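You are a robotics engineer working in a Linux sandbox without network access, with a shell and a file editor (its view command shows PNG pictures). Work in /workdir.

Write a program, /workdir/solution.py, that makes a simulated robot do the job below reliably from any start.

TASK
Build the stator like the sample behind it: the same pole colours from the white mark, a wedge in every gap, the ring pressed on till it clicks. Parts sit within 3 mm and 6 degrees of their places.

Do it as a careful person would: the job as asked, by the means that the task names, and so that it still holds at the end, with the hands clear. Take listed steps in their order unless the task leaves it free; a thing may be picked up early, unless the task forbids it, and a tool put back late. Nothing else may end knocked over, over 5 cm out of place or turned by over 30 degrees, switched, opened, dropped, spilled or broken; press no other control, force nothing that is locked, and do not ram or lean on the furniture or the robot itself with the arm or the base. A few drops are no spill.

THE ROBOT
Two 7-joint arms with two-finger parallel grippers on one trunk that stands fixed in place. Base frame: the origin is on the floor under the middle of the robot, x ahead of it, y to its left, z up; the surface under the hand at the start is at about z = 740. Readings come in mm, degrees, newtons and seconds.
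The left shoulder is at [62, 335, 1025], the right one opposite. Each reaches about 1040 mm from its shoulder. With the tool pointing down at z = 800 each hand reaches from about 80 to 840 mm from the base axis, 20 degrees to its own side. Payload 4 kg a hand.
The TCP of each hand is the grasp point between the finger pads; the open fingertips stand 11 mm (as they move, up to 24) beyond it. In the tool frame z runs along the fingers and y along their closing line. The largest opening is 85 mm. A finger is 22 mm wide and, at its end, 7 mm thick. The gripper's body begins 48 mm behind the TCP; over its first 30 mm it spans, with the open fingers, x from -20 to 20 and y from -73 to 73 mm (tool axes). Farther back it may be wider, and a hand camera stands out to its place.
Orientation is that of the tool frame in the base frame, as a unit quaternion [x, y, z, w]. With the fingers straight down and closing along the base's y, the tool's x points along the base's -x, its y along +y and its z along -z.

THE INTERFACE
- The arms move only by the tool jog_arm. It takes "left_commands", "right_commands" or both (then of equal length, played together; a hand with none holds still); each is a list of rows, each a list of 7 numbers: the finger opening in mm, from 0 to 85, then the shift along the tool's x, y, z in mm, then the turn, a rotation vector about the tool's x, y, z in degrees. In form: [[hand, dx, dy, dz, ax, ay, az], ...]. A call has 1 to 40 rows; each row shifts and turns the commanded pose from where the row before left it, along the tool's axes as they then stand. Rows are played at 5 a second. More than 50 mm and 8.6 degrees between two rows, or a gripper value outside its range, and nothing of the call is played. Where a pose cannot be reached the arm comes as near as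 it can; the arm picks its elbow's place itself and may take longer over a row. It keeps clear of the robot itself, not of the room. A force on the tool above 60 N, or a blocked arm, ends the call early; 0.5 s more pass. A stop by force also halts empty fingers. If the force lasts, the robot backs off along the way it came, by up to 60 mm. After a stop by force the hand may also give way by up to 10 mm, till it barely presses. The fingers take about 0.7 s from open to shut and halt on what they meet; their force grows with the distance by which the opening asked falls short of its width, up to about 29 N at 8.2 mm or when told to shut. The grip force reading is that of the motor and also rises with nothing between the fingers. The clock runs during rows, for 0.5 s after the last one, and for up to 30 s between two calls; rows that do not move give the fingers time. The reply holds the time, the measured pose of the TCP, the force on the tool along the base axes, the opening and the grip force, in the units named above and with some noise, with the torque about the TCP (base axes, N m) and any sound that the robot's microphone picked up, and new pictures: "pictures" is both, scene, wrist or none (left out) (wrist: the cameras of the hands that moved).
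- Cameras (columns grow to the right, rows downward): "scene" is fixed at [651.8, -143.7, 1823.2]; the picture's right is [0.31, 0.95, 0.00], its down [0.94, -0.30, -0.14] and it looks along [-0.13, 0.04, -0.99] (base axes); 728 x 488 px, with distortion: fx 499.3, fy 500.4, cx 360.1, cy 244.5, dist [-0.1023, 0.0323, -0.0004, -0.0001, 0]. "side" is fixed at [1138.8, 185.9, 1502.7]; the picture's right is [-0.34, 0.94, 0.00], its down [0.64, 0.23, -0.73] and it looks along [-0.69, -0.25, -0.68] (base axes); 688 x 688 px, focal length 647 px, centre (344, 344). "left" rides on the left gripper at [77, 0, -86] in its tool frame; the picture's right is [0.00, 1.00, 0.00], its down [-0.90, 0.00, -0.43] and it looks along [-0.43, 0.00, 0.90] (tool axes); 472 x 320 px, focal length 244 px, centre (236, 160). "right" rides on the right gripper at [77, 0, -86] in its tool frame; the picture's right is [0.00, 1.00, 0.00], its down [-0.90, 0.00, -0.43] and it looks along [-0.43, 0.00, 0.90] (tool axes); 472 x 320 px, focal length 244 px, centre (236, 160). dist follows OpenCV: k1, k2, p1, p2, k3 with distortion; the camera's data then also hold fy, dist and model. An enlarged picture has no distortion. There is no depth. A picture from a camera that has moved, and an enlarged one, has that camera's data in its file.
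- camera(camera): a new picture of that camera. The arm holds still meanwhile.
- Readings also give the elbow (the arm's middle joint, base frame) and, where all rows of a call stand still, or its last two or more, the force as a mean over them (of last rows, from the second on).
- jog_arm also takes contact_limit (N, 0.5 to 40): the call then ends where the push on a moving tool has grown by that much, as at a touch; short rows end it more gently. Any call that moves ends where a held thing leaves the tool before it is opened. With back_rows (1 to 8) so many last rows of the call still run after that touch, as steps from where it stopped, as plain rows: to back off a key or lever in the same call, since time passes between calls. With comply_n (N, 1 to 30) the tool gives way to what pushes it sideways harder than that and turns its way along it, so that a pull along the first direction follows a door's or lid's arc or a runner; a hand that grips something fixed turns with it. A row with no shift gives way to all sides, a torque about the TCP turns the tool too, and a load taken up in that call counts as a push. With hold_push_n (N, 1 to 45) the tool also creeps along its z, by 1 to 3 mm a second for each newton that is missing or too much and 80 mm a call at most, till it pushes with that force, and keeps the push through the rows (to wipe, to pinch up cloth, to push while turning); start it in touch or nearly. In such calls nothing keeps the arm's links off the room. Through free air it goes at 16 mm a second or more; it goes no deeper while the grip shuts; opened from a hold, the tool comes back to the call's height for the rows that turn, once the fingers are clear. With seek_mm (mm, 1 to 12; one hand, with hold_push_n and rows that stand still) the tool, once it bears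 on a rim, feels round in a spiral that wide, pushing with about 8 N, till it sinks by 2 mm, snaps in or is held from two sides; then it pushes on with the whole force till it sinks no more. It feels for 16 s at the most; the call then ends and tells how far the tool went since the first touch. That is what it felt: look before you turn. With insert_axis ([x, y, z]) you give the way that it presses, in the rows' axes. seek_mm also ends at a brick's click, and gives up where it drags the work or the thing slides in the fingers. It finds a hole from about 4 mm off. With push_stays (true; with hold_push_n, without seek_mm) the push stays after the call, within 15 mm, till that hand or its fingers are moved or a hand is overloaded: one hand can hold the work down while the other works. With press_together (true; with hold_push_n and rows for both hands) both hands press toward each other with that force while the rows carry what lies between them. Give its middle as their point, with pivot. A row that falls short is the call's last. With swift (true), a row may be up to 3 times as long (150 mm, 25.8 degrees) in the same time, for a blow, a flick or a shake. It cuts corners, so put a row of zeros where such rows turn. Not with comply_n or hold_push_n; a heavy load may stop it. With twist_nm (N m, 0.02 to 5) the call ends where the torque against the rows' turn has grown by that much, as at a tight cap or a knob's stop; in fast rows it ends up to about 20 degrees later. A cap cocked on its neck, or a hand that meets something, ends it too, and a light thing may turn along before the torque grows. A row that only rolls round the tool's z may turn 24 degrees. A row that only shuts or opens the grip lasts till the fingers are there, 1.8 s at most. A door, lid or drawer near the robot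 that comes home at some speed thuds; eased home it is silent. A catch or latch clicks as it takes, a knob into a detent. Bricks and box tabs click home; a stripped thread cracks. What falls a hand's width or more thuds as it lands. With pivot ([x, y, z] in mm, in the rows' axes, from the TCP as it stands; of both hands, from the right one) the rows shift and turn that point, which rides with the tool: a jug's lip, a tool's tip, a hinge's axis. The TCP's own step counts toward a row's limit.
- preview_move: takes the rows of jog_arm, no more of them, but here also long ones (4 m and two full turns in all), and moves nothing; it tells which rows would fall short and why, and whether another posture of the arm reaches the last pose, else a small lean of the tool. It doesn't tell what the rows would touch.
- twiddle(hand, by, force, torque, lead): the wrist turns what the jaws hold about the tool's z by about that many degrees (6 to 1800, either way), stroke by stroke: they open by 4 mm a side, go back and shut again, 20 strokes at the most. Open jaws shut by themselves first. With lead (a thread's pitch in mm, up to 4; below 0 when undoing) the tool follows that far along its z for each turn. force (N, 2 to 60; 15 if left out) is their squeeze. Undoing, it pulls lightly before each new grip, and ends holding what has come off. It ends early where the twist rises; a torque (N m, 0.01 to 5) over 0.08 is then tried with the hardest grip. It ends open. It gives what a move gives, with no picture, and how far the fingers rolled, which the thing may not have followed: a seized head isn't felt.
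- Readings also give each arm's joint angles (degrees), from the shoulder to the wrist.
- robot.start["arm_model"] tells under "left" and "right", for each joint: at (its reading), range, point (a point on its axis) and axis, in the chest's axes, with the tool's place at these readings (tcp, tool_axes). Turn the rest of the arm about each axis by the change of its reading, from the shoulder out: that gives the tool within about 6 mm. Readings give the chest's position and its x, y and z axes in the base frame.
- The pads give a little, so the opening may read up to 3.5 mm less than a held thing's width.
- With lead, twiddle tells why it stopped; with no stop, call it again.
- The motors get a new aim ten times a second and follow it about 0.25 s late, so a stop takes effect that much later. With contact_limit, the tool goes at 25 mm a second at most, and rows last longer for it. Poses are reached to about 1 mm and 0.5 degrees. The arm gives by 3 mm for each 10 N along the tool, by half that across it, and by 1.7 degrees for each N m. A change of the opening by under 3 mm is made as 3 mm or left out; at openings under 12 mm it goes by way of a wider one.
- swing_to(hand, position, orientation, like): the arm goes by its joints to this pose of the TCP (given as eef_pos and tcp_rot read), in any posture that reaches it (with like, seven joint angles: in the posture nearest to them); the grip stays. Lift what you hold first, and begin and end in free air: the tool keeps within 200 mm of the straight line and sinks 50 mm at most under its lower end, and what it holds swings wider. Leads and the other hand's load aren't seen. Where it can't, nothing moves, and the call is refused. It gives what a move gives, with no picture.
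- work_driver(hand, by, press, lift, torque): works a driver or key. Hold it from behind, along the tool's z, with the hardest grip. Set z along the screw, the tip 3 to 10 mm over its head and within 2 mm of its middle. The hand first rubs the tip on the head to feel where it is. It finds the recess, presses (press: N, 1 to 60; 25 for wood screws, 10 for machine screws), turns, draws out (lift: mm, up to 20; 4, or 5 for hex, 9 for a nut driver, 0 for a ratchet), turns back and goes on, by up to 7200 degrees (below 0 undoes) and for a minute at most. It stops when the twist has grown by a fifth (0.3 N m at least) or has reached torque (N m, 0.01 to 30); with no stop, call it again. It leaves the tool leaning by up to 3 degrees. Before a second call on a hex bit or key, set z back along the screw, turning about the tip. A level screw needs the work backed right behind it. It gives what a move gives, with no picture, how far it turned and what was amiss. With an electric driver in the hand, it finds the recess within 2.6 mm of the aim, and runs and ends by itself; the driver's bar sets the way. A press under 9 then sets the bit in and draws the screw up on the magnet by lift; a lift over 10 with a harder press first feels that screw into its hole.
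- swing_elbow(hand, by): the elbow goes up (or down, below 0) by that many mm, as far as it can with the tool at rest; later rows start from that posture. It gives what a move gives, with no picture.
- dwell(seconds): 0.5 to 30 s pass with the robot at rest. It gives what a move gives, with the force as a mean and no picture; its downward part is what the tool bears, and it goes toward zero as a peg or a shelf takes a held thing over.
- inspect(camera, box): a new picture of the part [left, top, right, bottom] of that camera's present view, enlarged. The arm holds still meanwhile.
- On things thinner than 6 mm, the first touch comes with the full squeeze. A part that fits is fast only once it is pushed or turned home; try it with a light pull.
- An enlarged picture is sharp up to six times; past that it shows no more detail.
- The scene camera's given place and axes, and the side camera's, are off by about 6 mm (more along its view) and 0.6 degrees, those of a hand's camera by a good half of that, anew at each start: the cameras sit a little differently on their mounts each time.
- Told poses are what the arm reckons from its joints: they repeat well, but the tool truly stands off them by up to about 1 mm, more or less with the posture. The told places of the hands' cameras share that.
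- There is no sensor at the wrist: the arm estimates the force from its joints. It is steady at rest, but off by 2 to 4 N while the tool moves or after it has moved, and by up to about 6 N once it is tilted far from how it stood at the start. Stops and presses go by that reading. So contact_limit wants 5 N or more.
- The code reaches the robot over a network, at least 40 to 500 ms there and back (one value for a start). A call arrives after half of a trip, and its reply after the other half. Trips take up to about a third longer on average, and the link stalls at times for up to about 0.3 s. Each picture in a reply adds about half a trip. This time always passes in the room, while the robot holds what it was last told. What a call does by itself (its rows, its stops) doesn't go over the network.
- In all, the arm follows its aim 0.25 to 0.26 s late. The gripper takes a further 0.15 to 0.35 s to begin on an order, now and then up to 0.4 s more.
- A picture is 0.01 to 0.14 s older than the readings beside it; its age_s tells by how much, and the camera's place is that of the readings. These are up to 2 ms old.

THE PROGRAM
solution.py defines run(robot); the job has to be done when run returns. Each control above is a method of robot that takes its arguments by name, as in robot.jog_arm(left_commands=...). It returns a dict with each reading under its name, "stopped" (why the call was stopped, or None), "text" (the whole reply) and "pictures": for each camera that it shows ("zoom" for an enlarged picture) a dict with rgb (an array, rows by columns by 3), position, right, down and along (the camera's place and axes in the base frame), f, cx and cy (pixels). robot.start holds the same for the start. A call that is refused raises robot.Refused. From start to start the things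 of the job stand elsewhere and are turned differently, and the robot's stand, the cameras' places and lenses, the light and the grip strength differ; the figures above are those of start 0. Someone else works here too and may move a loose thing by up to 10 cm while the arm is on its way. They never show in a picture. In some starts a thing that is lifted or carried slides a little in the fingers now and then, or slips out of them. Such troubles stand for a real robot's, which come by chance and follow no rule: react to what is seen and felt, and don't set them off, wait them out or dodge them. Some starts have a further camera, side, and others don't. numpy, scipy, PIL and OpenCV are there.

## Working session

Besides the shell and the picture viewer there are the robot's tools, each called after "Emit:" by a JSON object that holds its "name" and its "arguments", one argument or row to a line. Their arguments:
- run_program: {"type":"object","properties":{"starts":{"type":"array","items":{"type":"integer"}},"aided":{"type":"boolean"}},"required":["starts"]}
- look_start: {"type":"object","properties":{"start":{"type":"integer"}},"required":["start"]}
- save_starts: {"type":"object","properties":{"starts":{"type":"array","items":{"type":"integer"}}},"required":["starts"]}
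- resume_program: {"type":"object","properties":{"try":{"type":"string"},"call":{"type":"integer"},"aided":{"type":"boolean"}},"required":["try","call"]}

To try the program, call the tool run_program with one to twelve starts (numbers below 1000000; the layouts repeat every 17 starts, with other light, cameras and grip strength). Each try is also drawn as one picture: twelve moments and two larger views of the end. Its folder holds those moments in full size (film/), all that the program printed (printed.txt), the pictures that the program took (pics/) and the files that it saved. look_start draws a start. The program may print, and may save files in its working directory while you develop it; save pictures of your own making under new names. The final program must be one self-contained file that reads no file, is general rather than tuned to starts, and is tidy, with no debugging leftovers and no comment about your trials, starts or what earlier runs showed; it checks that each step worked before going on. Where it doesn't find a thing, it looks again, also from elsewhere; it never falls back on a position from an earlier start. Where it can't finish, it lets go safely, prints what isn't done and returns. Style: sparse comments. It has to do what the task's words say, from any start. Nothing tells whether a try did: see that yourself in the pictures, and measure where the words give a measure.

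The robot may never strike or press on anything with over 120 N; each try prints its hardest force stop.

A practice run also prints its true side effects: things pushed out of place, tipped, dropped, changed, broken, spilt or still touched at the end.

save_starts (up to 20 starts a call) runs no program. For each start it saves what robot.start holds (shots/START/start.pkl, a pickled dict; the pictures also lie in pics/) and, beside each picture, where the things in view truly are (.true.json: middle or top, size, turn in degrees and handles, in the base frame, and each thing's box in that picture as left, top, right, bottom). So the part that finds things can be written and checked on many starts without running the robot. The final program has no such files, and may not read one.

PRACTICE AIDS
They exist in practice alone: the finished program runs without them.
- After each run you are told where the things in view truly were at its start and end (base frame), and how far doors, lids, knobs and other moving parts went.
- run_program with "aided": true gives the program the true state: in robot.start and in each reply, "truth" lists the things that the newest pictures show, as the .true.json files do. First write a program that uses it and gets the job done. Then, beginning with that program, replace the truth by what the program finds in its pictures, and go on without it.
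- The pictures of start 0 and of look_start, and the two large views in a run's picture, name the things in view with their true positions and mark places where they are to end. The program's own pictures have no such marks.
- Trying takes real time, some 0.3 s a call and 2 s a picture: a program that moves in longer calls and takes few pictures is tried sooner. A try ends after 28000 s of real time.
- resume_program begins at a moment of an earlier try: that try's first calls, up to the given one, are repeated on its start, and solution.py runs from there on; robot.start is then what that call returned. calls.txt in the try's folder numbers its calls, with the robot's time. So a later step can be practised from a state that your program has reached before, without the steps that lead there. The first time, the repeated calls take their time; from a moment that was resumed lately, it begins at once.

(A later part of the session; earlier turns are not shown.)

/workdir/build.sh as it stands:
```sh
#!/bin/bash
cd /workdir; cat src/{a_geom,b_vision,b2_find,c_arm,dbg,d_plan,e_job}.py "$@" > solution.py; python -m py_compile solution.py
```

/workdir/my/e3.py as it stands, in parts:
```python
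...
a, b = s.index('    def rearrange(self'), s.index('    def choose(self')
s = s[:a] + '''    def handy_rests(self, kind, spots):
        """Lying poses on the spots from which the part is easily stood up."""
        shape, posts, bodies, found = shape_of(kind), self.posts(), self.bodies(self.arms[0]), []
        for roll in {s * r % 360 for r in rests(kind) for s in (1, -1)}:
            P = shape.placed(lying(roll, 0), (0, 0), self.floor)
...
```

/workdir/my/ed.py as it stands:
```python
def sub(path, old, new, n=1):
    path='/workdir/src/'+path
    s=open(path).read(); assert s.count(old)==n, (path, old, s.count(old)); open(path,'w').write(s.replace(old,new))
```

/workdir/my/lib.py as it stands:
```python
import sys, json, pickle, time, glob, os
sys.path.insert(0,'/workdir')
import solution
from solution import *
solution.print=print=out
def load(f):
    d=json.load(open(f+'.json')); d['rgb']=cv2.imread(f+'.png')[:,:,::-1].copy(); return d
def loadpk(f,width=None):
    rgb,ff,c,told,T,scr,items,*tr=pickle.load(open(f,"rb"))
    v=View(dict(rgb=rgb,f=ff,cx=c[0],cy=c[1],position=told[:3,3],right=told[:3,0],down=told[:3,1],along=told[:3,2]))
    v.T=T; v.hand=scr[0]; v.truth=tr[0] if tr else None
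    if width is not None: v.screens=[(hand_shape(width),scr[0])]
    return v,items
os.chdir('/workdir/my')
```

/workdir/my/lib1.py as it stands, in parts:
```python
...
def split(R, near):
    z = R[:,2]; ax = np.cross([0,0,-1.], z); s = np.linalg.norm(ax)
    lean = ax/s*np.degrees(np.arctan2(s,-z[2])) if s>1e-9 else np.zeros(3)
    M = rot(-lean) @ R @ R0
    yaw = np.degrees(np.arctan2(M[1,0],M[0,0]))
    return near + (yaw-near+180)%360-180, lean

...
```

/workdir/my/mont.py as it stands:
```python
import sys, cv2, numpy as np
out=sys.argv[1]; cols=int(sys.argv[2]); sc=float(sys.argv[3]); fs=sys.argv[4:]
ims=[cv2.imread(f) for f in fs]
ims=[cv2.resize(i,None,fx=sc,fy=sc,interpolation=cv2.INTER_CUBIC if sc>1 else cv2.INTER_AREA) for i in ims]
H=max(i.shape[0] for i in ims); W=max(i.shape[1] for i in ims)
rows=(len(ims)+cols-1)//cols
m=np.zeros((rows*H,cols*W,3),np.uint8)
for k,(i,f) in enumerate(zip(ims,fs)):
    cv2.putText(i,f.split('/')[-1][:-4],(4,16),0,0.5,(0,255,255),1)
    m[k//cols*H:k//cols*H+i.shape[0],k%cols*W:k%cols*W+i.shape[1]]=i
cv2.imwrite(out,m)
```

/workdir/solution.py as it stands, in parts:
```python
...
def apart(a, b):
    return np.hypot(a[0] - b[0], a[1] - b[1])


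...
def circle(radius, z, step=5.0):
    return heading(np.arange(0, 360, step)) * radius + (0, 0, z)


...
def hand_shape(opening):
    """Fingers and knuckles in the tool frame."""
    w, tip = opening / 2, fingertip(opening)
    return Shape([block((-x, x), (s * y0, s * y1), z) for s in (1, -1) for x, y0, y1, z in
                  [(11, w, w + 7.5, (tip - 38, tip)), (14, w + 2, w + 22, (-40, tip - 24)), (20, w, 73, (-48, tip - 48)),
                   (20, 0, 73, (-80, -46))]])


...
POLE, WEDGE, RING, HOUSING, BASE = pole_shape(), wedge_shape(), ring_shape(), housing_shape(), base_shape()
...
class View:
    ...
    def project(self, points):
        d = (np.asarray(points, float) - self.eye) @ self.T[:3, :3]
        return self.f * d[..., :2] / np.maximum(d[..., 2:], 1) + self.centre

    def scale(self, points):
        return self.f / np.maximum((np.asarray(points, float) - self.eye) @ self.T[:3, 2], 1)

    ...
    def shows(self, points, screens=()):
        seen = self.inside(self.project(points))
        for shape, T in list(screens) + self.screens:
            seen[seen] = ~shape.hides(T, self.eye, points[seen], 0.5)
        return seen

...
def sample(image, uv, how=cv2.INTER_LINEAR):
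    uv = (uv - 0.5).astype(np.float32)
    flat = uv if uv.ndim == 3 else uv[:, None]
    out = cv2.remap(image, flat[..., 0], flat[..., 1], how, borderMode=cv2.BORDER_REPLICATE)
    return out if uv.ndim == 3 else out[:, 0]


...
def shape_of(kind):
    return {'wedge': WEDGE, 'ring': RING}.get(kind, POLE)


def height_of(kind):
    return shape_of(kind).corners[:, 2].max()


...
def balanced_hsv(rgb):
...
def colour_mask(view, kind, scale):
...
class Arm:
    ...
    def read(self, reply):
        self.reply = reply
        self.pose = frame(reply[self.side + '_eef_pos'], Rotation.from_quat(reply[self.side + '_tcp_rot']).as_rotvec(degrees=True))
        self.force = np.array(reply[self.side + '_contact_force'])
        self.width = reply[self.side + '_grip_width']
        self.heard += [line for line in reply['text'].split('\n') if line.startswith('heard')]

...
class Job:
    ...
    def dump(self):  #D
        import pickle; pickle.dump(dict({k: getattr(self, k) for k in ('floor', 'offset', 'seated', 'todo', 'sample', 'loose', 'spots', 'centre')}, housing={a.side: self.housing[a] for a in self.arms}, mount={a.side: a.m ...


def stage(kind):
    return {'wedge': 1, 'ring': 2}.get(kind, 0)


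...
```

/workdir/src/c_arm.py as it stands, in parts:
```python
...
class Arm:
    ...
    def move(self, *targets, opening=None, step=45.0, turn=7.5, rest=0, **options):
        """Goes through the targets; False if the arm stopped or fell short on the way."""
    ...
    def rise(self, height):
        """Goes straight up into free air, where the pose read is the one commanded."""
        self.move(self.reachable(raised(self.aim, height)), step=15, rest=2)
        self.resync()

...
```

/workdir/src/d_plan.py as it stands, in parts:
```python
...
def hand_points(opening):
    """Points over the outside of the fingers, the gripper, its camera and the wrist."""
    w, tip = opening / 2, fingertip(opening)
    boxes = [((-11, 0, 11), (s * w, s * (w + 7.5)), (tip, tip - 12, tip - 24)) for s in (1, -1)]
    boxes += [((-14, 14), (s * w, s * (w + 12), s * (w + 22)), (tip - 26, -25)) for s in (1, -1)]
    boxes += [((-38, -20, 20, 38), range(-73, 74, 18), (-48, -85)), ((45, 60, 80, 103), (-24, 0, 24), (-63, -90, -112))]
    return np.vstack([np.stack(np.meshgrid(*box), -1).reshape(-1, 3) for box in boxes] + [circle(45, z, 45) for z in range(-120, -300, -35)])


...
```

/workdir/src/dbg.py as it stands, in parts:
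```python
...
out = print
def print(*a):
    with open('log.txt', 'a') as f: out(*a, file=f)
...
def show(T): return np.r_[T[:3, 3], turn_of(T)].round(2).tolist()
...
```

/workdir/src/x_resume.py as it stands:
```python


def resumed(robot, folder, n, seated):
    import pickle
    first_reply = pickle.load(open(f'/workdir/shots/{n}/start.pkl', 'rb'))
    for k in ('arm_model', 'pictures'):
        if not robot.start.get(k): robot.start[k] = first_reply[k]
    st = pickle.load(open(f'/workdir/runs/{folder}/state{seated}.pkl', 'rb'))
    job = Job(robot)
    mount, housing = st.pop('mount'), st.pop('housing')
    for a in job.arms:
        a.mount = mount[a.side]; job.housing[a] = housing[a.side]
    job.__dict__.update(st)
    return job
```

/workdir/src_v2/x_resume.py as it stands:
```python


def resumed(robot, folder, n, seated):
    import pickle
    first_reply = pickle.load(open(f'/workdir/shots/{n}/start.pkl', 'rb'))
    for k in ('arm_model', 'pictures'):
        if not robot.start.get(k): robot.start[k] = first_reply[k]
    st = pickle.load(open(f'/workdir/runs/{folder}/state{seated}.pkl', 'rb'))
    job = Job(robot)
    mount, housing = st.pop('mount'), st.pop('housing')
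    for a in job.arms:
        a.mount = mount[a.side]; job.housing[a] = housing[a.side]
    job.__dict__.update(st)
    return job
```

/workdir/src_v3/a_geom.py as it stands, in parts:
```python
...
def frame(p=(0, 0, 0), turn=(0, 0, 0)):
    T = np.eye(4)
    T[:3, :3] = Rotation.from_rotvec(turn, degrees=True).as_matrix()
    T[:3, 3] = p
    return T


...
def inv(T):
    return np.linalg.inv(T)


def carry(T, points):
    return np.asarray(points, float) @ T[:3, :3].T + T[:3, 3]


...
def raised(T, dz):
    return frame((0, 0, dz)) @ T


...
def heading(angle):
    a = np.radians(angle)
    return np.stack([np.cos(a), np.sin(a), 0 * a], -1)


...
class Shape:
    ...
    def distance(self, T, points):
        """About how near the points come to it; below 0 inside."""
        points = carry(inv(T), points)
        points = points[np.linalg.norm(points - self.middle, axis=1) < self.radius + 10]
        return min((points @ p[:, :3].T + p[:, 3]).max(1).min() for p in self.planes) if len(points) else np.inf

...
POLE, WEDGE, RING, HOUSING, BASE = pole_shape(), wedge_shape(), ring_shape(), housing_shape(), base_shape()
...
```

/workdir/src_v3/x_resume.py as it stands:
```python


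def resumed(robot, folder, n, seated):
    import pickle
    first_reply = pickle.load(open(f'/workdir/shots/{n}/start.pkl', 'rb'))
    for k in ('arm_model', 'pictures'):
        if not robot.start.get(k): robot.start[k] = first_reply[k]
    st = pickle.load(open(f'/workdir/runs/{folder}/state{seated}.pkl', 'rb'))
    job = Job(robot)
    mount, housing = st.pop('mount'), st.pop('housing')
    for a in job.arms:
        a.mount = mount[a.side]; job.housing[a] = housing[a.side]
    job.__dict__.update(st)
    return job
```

View /workdir/my/m1.jpg

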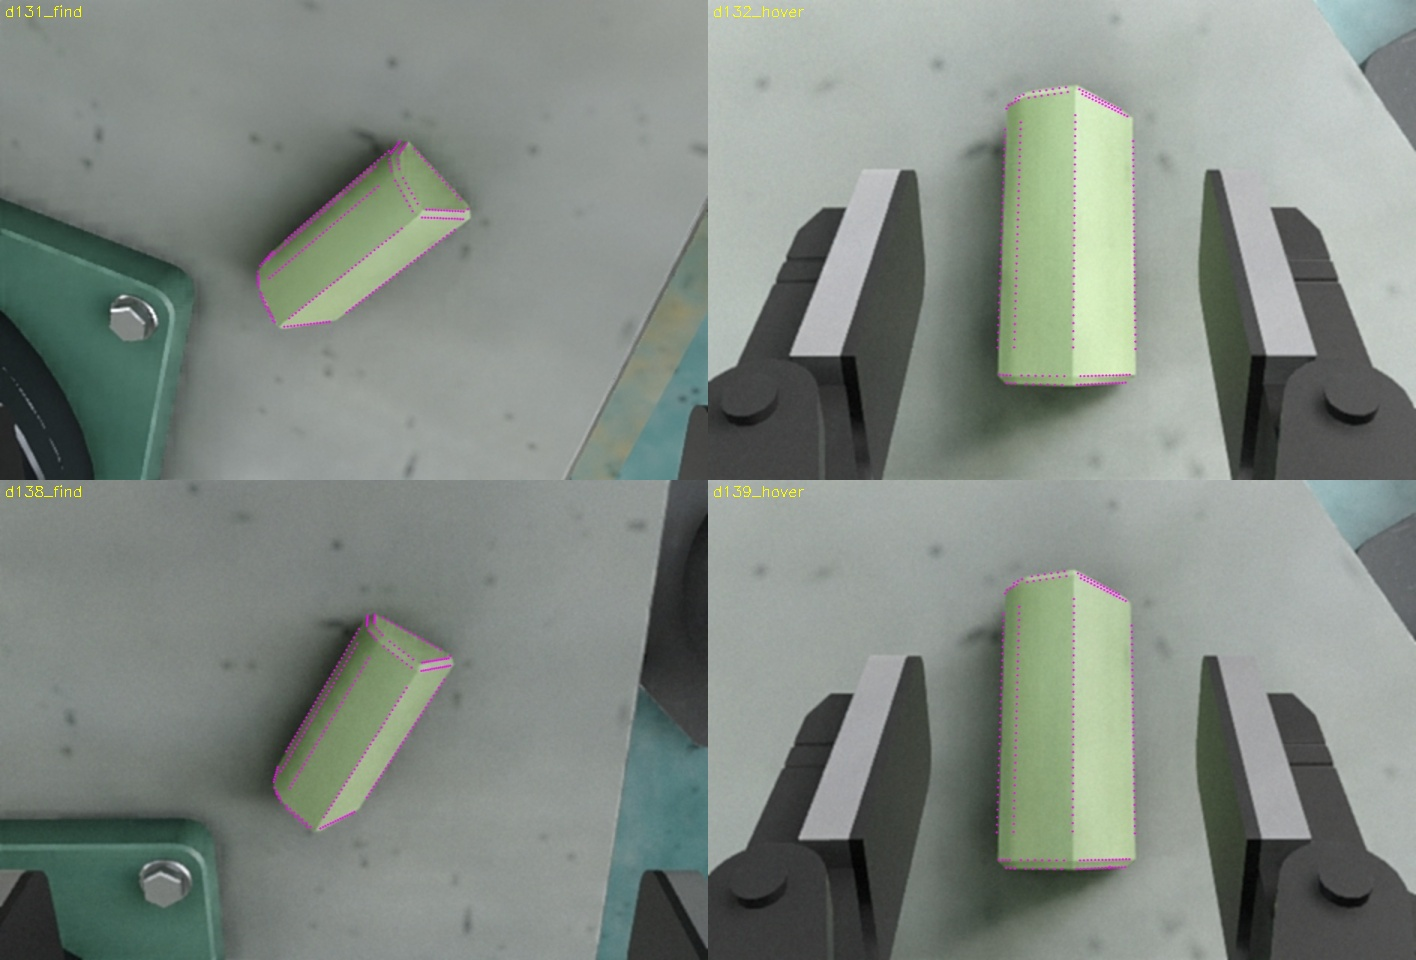

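```bash
cd /workdir && cat > src/exp7.py <<'EOF'


def run(robot):
    job = resumed(robot, '025_start64', 13, 9)
    arm = job.arms[0]
    arm.opening = 39.2
    out(show(arm.pose), arm.force, arm.reply['left_joint angles'], arm.reply['left_elbow'])
    T0 = arm.aim
    for dz in range(6, 47, 4):
        went = arm.move(raised(T0, -dz), step=4, contact_limit=10, rest=2)
        out(dz, went, (arm.pose - T0)[:3, 3].round(1), arm.force, arm.reply['left_moment'], carry(arm.pose, hand_points(39.2))[:, 2].min().round(1), job.floor.round(1))
        if not went: break
    robot.camera(camera='scene'); robot.camera(camera='left')
    arm.rise(50)
EOF
./build.sh src/x_resume.py src/exp7.py
```

```text
(no output)
```

Emit:
{"name": "resume_program", "arguments": {
  "try": "025_start64",
  "call": 572,
  "aided": true
}}

```text
start 64: the program ran to its end; ended at 1225 s after 12 calls; force stops 0; side effects: none; picture: runs/026_start64/film.png
truly, at the start (base frame, mm): red pole middle [740.0, 278.0, 773.0], turned -76.0 degrees; coil wedge middle [542.0, -183.0, 766.0], turned -55.0 degrees; yellow pole middle [611.0, 193.0, 773.0], turned -4.0 degrees; coil wedge middle [490.0, -216.0, 766.0], turned -46.0 degrees; blue pole middle [622.0, 327.0, 773.0], turned -68.0 degrees; coil wedge middle [507.0, -313.0, 766.0], turned -52.0 degrees; red pole middle [806.0, 301.0, 773.0], turned 115.0 degrees; coil wedge middle [641.0, -212.0, 766.0], turned 0.0 degrees; yellow pole middle [699.0, 154.0, 773.0], turned 113.0 degrees; coil wedge middle [669.0, -314.0, 766.0], turned 120.0 degrees; blue pole middle [537.0, 126.0, 773.0], turned -172.0 degrees; coil wedge middle [545.0, -256.0, 766.0], turned -153.0 degrees; locking ring middle [798.0, -234.0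, 756.0], turned -78.0 degrees
truly, at the end (base frame, mm): red pole middle [607.0, -20.0, 787.0], turned -180.0 degrees; coil wedge middle [655.0, -73.0, 780.0], turned -90.0 degrees; yellow pole middle [631.0, -61.0, 787.0], turned -120.0 degrees; coil wedge middle [702.0, -47.0, 780.0], turned -32.0 degrees; blue pole middle [679.0, -61.0, 787.0], turned -60.0 degrees; coil wedge middle [549.0, 133.0, 766.0], turned 150.0 degrees; red pole middle [702.0, -20.0, 787.0], turned 0.0 degrees; coil wedge middle [641.0, -212.0, 766.0], turned 0.0 degrees; yellow pole middle [679.0, 21.0, 787.0], turned 61.0 degrees; coil wedge middle [669.0, -314.0, 766.0], turned 120.0 degrees; blue pole middle [632.0, 21.0, 787.0], turned 121.0 degrees; coil wedge middle [514.0, -150.0, 748.0], turned -30.0 degrees; locking ring middle [798.0, -234.0, 756.0], turned -78.0 degrees; sample stator middle [907.0, 60.0, 815.0], turned -86.0 degrees
[525.9, -135.6, 808.9, 70.88, -119.19, 25.42] [-0.7 -1.2  0.2] [6.1, 77.9, -59.5, 56.2, 15.3, 62.3, 82.6] [469.1, 295.0, 1118.1]
6 True [ 0.2  0.2 -5.6] [-0.3 -0.7  1.5] [0.18, 0.13, 0.13] 778.7 739.7
10 True [  0.3   0.1 -10.2] [-0.3 -1.1  1.9] [0.19, 0.11, 0.1] 774.1 739.7
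14 True [  0.2   0.  -14.2] [-0.2 -0.9  1.4] [0.17, 0.15, 0.11] 770.1 739.7
18 True [  0.5  -0.1 -18.4] [ 0.1 -0.8  2.4] [0.3, 0.19, 0.11] 765.9 739.7
22 True [  0.6  -0.1 -21.9] [-0.9 -1.5  2.9] [0.37, 0.1, 0.26] 762.4 739.7
26 True [  0.5  -0.4 -26.3] [-0.1 -1.2  2.8] [0.31, 0.14, 0.15] 758.0 739.7
30 True [  0.4  -1.  -27.6] [-1.  -1.4  6.6] [0.65, -0.09, 0.06] 756.8 739.7
34 True [  0.1  -1.3 -29.7] [-1.5 -2.3 10. ] [0.89, -0.37, 0.03] 754.7 739.7
38 False [ -0.3  -2.2 -32.4] [0.4 0.1 0.1] [-0.13, 0.25, 0.06] 752.0 739.7
```

```bash
cd /workdir && ./build.sh && ls runs/026_start64 runs/026_start64/pics && cat > my/t21.py <<'EOF'
from lib import *
st=pickle.load(open('../runs/025_start64/state9.pkl','rb'))
H=st['housing']['left']
T=raised(frame([525.9,-135.6,808.9],[70.88,-119.19,25.42]),-27)
print(H[:3,3],T[:3,:3].round(2))
for a in range(180,250,6):
    p=H[:3,3]+heading(float(a))*76
    print(a,p.round(),carry(inv(T),p).round())
pts=carry(T,hand_points(39.2))
print(HOUSING.distance(H,pts),BASE.distance(H,pts))
EOF
cd my && python t21.py
```

```text
runs/026_start64:
calls.txt
film
film.png
pics
printed.txt
solution.py

runs/026_start64/pics:
627_zoom.json
627_zoom.png
637_scene.json
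637_scene.png
638_left.json
638_left.png
[654.61166672 -20.19914421 807.10351434] [[-0.33 -0.87 -0.37]
 [-0.64  0.49 -0.59]
 [ 0.69  0.05 -0.72]]
180 [579. -20. 807.] [ -74.   12. -105.]
186 [579. -28. 807.] [ -69.    8. -101.]
192 [580. -36. 807.] [-64.   3. -97.]
198 [582. -44. 807.] [-60.  -3. -93.]
204 [585. -51. 807.] [-56.  -9. -90.]
210 [589. -58. 807.] [-53. -15. -87.]
216 [593. -65. 807.] [-50. -22. -85.]
222 [598. -71. 807.] [-48. -30. -83.]
228 [604. -77. 807.] [-46. -37. -82.]
234 [610. -82. 807.] [-45. -45. -81.]
240 [617. -86. 807.] [-44. -53. -81.]
246 [624. -90. 807.] [-44. -61. -81.]
7.86811774993987 16.229527618593792
```

```bash
cd /workdir && ls runs/026_start64/film; python -c "
import cv2,glob
a=cv2.imread('runs/026_start64/pics/637_scene.png'); print(a.shape)
f=sorted(glob.glob('runs/026_start64/film/*'))[-3]; b=cv2.imread(f); print(f,b.shape)
cv2.imwrite('my/m1.jpg',cv2.resize(a[100:340,260:560],None,fx=3,fy=3,interpolation=cv2.INTER_CUBIC)); cv2.imwrite('my/m2.jpg',b)"; cd my; python mont.py m3.jpg 2 1 m1.jpg m2.jpg
```

```text
00_0s.png
01_48s.png
02_101s.png
03_155s.png
04_224s.png
05_320s.png
06_406s.png
07_569s.png
08_786s.png
09_971s.png
10_1138s.png
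11_1225s.png
(488, 728, 3)
runs/026_start64/film/09_971s.png (400, 640, 3)
```

View /workdir/my/m3.jpg

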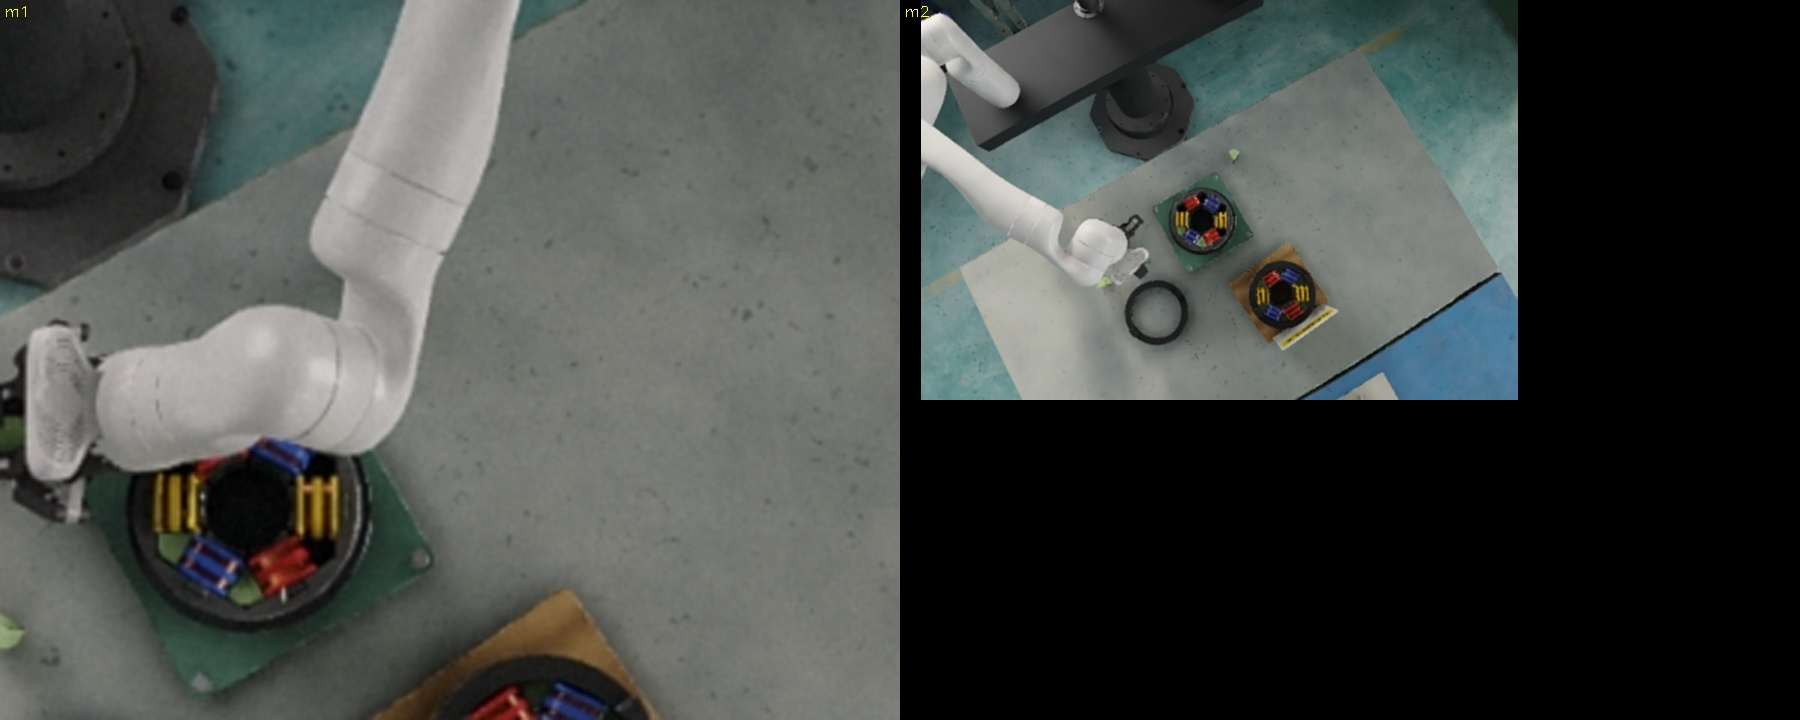

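```bash
cd /workdir/my && python - <<'EOF'
from ed import sub
sub('d_plan.py', "[circle(45, z, 45) for z in range(-120, -300, -35)]", "[circle(54, z, 30) for z in range(-82, -300, -24)]")
EOF
cd .. && ./build.sh && cat > my/t22.py <<'EOF'
from lib import *
import solution, re
solution.print=lambda *a:None
rows=[]
for d in sorted(glob.glob('../runs/02[1245]_*')):
    log=open(d+'/log.txt').read().split('\n')
    kind=None; kinds={}
    for l in log:
        m=re.match(r'^([a-z]+) to -?\d+ by',l)
        if m: kind=m.group(1)
        m=re.match(r'^ +-> (\d+) seated',l)
        if m: kinds[int(m.group(1))]=(kind,float(re.search(r'\] (\S+) \d+ ',prev).group(1)))
        prev=l
    for n,(kind,share) in kinds.items():
        f=d+'/d%03d_seated.pkl'%n
        v,items=loadpk(f)
        if not v.truth: continue
        v.screens=[(hand_shape(v.truth['width']),v.hand)]
        P=items[0]; H=items[1]
        tr=[t for t in v.truth['truth'] if apart(t['centre'],P[:2,3])<6 and t['centre'][2]<850 and kind in t['name']]
        rows.append((f,kind,share,bool(tr)))
pickle.dump(rows,open('seated_rows.pkl','wb'))
import collections
print(collections.Counter((stage(k),t) for _,k,_,t in rows))
for f,kind,share,t in rows:
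    if kind=='ring':
        if not t or share<0.7: print(f[8:],kind,share,t)
        continue
    v,items=loadpk(f); v.screens=[(hand_shape(v.truth['width']),v.hand)]
    P=items[0]; H=items[1]
    screens=[(HOUSING,H)]+[(WEDGE if apart(T[:2,3],H[:2,3])>50 else POLE,T) for T in items[2:]]
    points = shape_of(kind).points
    points = carry(P, points[points[:, 2] > height_of(kind) - 1] * (0.6, 0.6, 1))
    points = points[v.shows(points, screens)]
    if len(points)<6: print(f[8:],'few',t); continue
    uv=v.project(points)
    m=sample(colour_mask(v, kind, float(v.scale(P[:3, 3]))), uv).mean()
    rgb=np.median(sample(v.rgb,uv),0); hsv=np.median(sample(balanced_hsv(v.rgb),uv),0)
    if (t and m<0.8) or (not t and m>0.02): print(f[8:],kind,share,t,len(points),round(m,2),rgb,hsv.round(2), np.median(v.rgb.max(2)))
EOF
cd my && export OMP_NUM_THREADS=1 && python t22.py
```

```text
Counter({(0, True): 217, (1, True): 213, (1, False): 101, (0, False): 67, (2, True): 32, (2, False): 17})
021_start17/d008_seated.pkl blue 0.96 True 92 0.38 [214.5 219.  237. ] [2.1182e+02 2.1000e-01 9.3000e-01] 142.0
021_start5/d008_seated.pkl blue 0.91 True 92 0.69 [109.5  93.5  75.5] [19.35  0.52  0.56] 95.0
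021_start5/d032_seated.pkl yellow 0.95 True 92 0.69 [148.5 108.   85. ] [19.37  0.52  0.57] 75.0
022_start0/d008_seated.pkl blue 0.96 True 92 0.24 [156. 155. 151.] [36.28  0.22  0.75] 94.0
022_start17/d008_seated.pkl blue 0.95 True 92 0.39 [208.5 216.5 212. ] [189.34   0.2    0.89] 150.0
022_start6/d059_seated.pkl ring 0.38 False
024_start37/d048_seated.pkl wedge 0.9 False 44 0.05 [6.5 6.5 5. ] [7.973e+01 2.800e-01 3.000e-02] 109.0
024_start49/d071_seated.pkl ring 0.35 False
024_start56/d008_seated.pkl blue 0.94 True 92 0.73 [103.   73.   47.5] [18.14  0.61  0.51] 86.0
025_start51/d014_seated.pkl blue 0.99 True 92 0.39 [111.   88.   79.5] [17.85  0.31  0.53] 77.0
025_start51/d066_seated.pkl wedge 0.85 False 44 0.46 [15. 14.  8.] [6.159e+01 4.200e-01 6.000e-02] 126.0
025_start51/d067_seated.pkl wedge 0.88 False 44 0.41 [14. 14.  8.] [58.72  0.42  0.06] 121.0
025_start51/d072_seated.pkl wedge 0.84 False 44 0.12 [7.  7.5 6. ] [8.911e+01 2.900e-01 3.000e-02] 105.0
025_start51/d088_seated.pkl wedge 0.85 False 44 0.12 [7.  8.5 6. ] [9.301e+01 3.100e-01 3.000e-02] 105.0
025_start51/d098_seated.pkl wedge 0.79 False 44 0.1 [7. 9. 6.] [9.312e+01 3.200e-01 3.000e-02] 112.0
025_start51/d109_seated.pkl wedge 0.84 False 44 0.11 [6. 7. 6.] [1.1717e+02 2.9000e-01 3.0000e-02] 98.0
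025_start51/d193_seated.pkl ring 0.39 False
025_start55/d118_seated.pkl ring 0.47 False
025_start58/d075_seated.pkl wedge 0.94 False 44 0.03 [5.  9.5 6. ] [1.5335e+02 4.7000e-01 4.0000e-02] 80.0
025_start58/d077_seated.pkl wedge 0.94 False 44 0.1 [4.  6.  3.5] [9.42e+01 3.50e-01 2.00e-02] 81.0
025_start58/d120_seated.pkl ring 0.51 False
025_start58/d121_seated.pkl ring 0.5 False
025_start59/d092_seated.pkl wedge 0.9 False 44 0.13 [6. 6. 3.] [8.126e+01 3.600e-01 2.000e-02] 99.0
025_start59/d123_seated.pkl ring 0.5 False
025_start59/d124_seated.pkl ring 0.49 False
025_start59/d125_seated.pkl ring 0.48 False
025_start59/d126_seated.pkl ring 0.38 False
025_start61/d088_seated.pkl wedge 0.74 False 44 0.35 [15. 16. 12.] [66.6   0.4   0.07] 129.0
025_start61/d089_seated.pkl wedge 0.67 False 44 0.32 [16.5 18.  13. ] [63.76  0.38  0.07] 139.0
025_start61/d109_seated.pkl wedge 0.83 False 44 0.04 [ 9.5 13.  11. ] [1.1318e+02 2.8000e-01 5.0000e-02] 122.0
025_start61/d123_seated.pkl wedge 0.78 False 44 0.09 [11.  14.  10.5] [1.0623e+02 2.7000e-01 5.0000e-02] 128.0
025_start61/d162_seated.pkl ring 0.42 False
025_start61/d178_seated.pkl ring 0.41 False
025_start61/d187_seated.pkl ring 0.38 False
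025_start61/d193_seated.pkl ring 0.34 False
025_start61/d201_seated.pkl ring 0.38 False
025_start63/d068_seated.pkl wedge 0.71 False 44 0.13 [12. 11.  6.] [48.05  0.43  0.05] 116.0
025_start63/d071_seated.pkl wedge 0.67 False 44 0.07 [5. 5. 4.] [8.464e+01 2.700e-01 2.000e-02] 107.0
025_start63/d093_seated.pkl wedge 0.69 False 44 0.11 [5.  5.  3.5] [7.255e+01 3.100e-01 2.000e-02] 106.0
025_start63/d143_seated.pkl ring 0.31 False
025_start64/d066_seated.pkl wedge 0.6 False 44 0.27 [15. 16. 11.] [57.14  0.35  0.07] 143.0
025_start64/d067_seated.pkl wedge 0.64 False 44 0.33 [14. 14. 10.] [59.22  0.35  0.06] 131.0
025_start64/d072_seated.pkl wedge 0.83 False 44 0.04 [7. 9. 7.] [1.314e+02 2.700e-01 4.000e-02] 103.0
025_start64/d088_seated.pkl wedge 0.88 False 44 0.1 [ 8. 10.  8.] [1.0793e+02 3.0000e-01 4.0000e-02] 108.0
025_start64/d102_seated.pkl wedge 0.83 False 44 0.03 [7. 9. 7.] [1.1663e+02 2.8000e-01 3.0000e-02] 102.0
025_start67/d135_seated.pkl ring 0.33 False
```

```bash
cd /workdir/my && cat > t23.py <<'EOF'
from lib import *
import solution, re
solution.print=lambda *a:None
rows=pickle.load(open('seated_rows.pkl','rb'))
R={}
for f,kind,share,t in rows:
    if kind=='ring': R.setdefault((2,t),[]).append((share,0,0,0)); continue
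    v,items=loadpk(f); v.screens=[(hand_shape(v.truth['width']),v.hand)]
    P=items[0]; H=items[1]
    screens=[(HOUSING,H)]+[(WEDGE if apart(T[:2,3],H[:2,3])>50 else POLE,T) for T in items[2:]]
    res=[share]
    for sc in ((0.6,0.6,1),(0.88,0.6,1)):
        points = shape_of(kind).points
        points = carry(P, points[points[:, 2] > height_of(kind) - 1] * sc)
        points = points[v.shows(points, screens)]
        uv=v.project(points)
        value=v.rgb.max(2).astype(np.float32); lit=value>0.3*np.median(value)
        res.append(sample(colour_mask(v, kind, float(v.scale(P[:3, 3])))*lit, uv).mean())
    res.append(np.median(sample(value,uv))/np.median(value))
    R.setdefault((stage(kind),t),[]).append(res)
for k in sorted(R):
    print(k,len(R[k])); print(np.percentile(np.array(R[k]),[0,2,10,50,90,100],axis=0).T.round(2))
EOF
export OMP_NUM_THREADS=1 && python t23.py
```

```text
(0, False) 67
[[0.27 0.31 0.37 0.51 0.76 0.85]
 [0.   0.   0.   0.   0.   0.  ]
 [0.   0.   0.   0.   0.   0.  ]
 [0.17 0.19 0.28 0.49 0.82 2.3 ]]
(0, True) 217
[[0.83 0.88 0.91 0.97 0.99 1.  ]
 [0.24 0.69 0.87 0.99 1.   1.  ]
 [0.24 0.73 0.96 1.   1.   1.  ]
 [1.47 1.5  1.69 2.23 2.8  3.53]]
(1, False) 101
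[[0.6  0.64 0.69 0.83 0.94 0.98]
 [0.   0.   0.   0.   0.   0.  ]
 [0.   0.   0.   0.   0.   0.08]
 [0.05 0.06 0.08 0.12 0.17 0.21]]
(1, True) 213
[[0.78 0.8  0.89 0.99 1.   1.  ]
 [0.87 1.   1.   1.   1.   1.  ]
 [0.83 0.97 0.99 1.   1.   1.  ]
 [0.83 0.94 1.12 1.41 1.72 2.27]]
(2, False) 17
[[0.31 0.32 0.34 0.39 0.5  0.51]
 [0.   0.   0.   0.   0.   0.  ]
 [0.   0.   0.   0.   0.   0.  ]
 [0.   0.   0.   0.   0.   0.  ]]
(2, True) 32
[[0.75 0.76 0.77 0.87 0.95 0.96]
 [0.   0.   0.   0.   0.   0.  ]
 [0.   0.   0.   0.   0.   0.  ]
 [0.   0.   0.   0.   0.   0.  ]]
```

```bash
cd /workdir && sed -n 705,760p runs/025_start61/log.txt | cut -c1-200; cd my; python mont.py m1.jpg 3 0.55 ../runs/025_start61/d16[4-9]*.jpg ../runs/025_start61/d17[0-2]*.jpg
```

```text
ring to 90 by right from [ 754. -206.] t 1804.2
  locate ring [753.47, -206.37, 740.48, 0.0, 0.02, 121.28] 0.94 ERR [0.5, 1.6, -0.0] -180 tilt 0
      -> 160 ring
  plan right 0.1 w 22.0 tilt 0 0 twist -90 53 goal [655. -20. 801.] 0
  hover [753.54, -207.91, 740.34, 0.0, 0.02, 121.09] 0.96 1.0 ERR [0.5, 0.1, -0.2] -180 tilt 0
      -> 161 hover
  grip True 22.0 [ 0.3 -1.9  1. ] [0.47, -0.27, 0.61, -0.04, -0.11, -0.08] 1865.2
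DROP ring [ 698. -109.  874.] []
TROUBLE xxx D [(33.5, []), (47.2, [])]
Trying again: xxx D
survey [-8. -4.] [924. 132.] [('w', 577, -132), ('r', 732, -166)]
ring to 90 by right from [655. -20.] t 1874.3
  seated [-0.13, -0.3, 3.11, -0.15, -0.09, -0.04] 0.42 12 ERR [-76.9, 149.4, 56.1] -30 tilt 6 []
      -> 162 seated
  locate ring False 0.0 0.0 False
      -> 163 find
TROUBLE no ring is to be seen at 655, -19 [(33.5, []), (85.2, [])]
Trying again: no ring is to be seen at 655, -19
survey [-8. -4.] [924. 132.] [('w', 577, -132), ('r', 732, -166)]
ring to 90 by right from [ 732. -166.] t 1893.0
  locate ring [735.32, -168.12, 739.88, 0.0, -0.01, 117.97] 0.58 ERR [3.3, 0.9, -7.6] 178 tilt 6
      -> 164 ring
    found [(0.55, 0), (0.45, 12), (0.49, 12), (0.43, 12), (0.4, 26), (0.43, 12), (0.37, 26)]
  locate ring [737.77, -166.75, 739.46, -0.0, -0.0, 7.24] 0.55 0.06 ERR [5.8, 2.3, -8.0] 67 tilt 6
      -> 165 find
    found [(0.62, 6), (0.56, 4), (0.62, 6), (0.59, 4), (0.58, 4), (0.62, 5), (0.36, 13)]
  locate ring [732.47, -168.53, 739.87, -0.01, -0.01, 29.99] 0.62 0.26 ERR [0.5, 0.5, -7.6] 90 tilt 6
      -> 166 find
    found [(0.54, 5), (0.51, 3), (0.55, 5), (0.56, 5), (0.54, 4), (0.48, 8), (0.16, 14)]
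  locate ring [733.07, -168.19, 740.05, -0.01, -0.01, -41.68] 0.56 0.4 ERR [1.1, 0.8, -7.5] 18 tilt 6
      -> 167 find
    found [(0.56, 5), (0.51, 3), (0.5, 2), (0.49, 2), (0.52, 7), (0.47, 1), (0.53, 5)]
  locate ring [733.3, -168.17, 740.5, 0.0, -0.01, -60.67] 0.56 0.56 ERR [1.3, 0.8, -7.0] -1 tilt 6
      -> 168 find
TROUBLE no ring is to be seen at 732, -166 [(33.5, []), (85.2, [])]
Trying again: no ring is to be seen at 732, -166
survey [-8. -4.] [924. 132.] [('w', 577, -132), ('r', 734, -169)]
ring to 90 by right from [ 734. -169.] t 1964.0
  locate ring [734.42, -168.04, 740.32, -0.0, -0.0, 118.24] 0.6 ERR [2.4, 1.0, -7.2] 178 tilt 6
      -> 169 ring
  plan right 0.8 w 22.0 tilt 0 0 twist -97 53 goal [655. -20. 801.] 0
  hover [735.41, -168.18, 740.35, -0.0, -0.0, 118.99] 0.31 1.0 ERR [3.4, 0.8, -7.1] 179 tilt 6
      -> 170 hover
TROUBLE the ring is no longer where it was seen [(33.5, []), (36.4, [])]
Trying again: the ring is no longer where it was seen
   off [2.24, -0.12, -1.13, 0.33, -0.09, 0.36]
survey [-8. -4.] [924. 132.] [('y', 1032, 184), ('w', 577, -132), ('r', 734, -169), ('w', 535, 588), ('r', 370, 200)]
ring to 90 by left from [370. 200.] t 2023.8
  locate ring [364.36, 221.74, 739.78, 0.01, -0.0, 101.98] 0.28 ERR [-367.6, 390.7, -7.7] 162 tilt 6
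      -> 171 ring
  locate ring False 0.0 0.0 False
      -> 172 find
TROUBLE no ring is to be seen at 370, 200 [(85.2, []), (84.8, [])]
Trying again: no ring is to be seen at 370, 200
survey [-8. -4.] [924. 132.] [('w', 577, -132), ('r', 732, -166)]
ring to 90 by right from [ 732. -166.] t 2034.3
```

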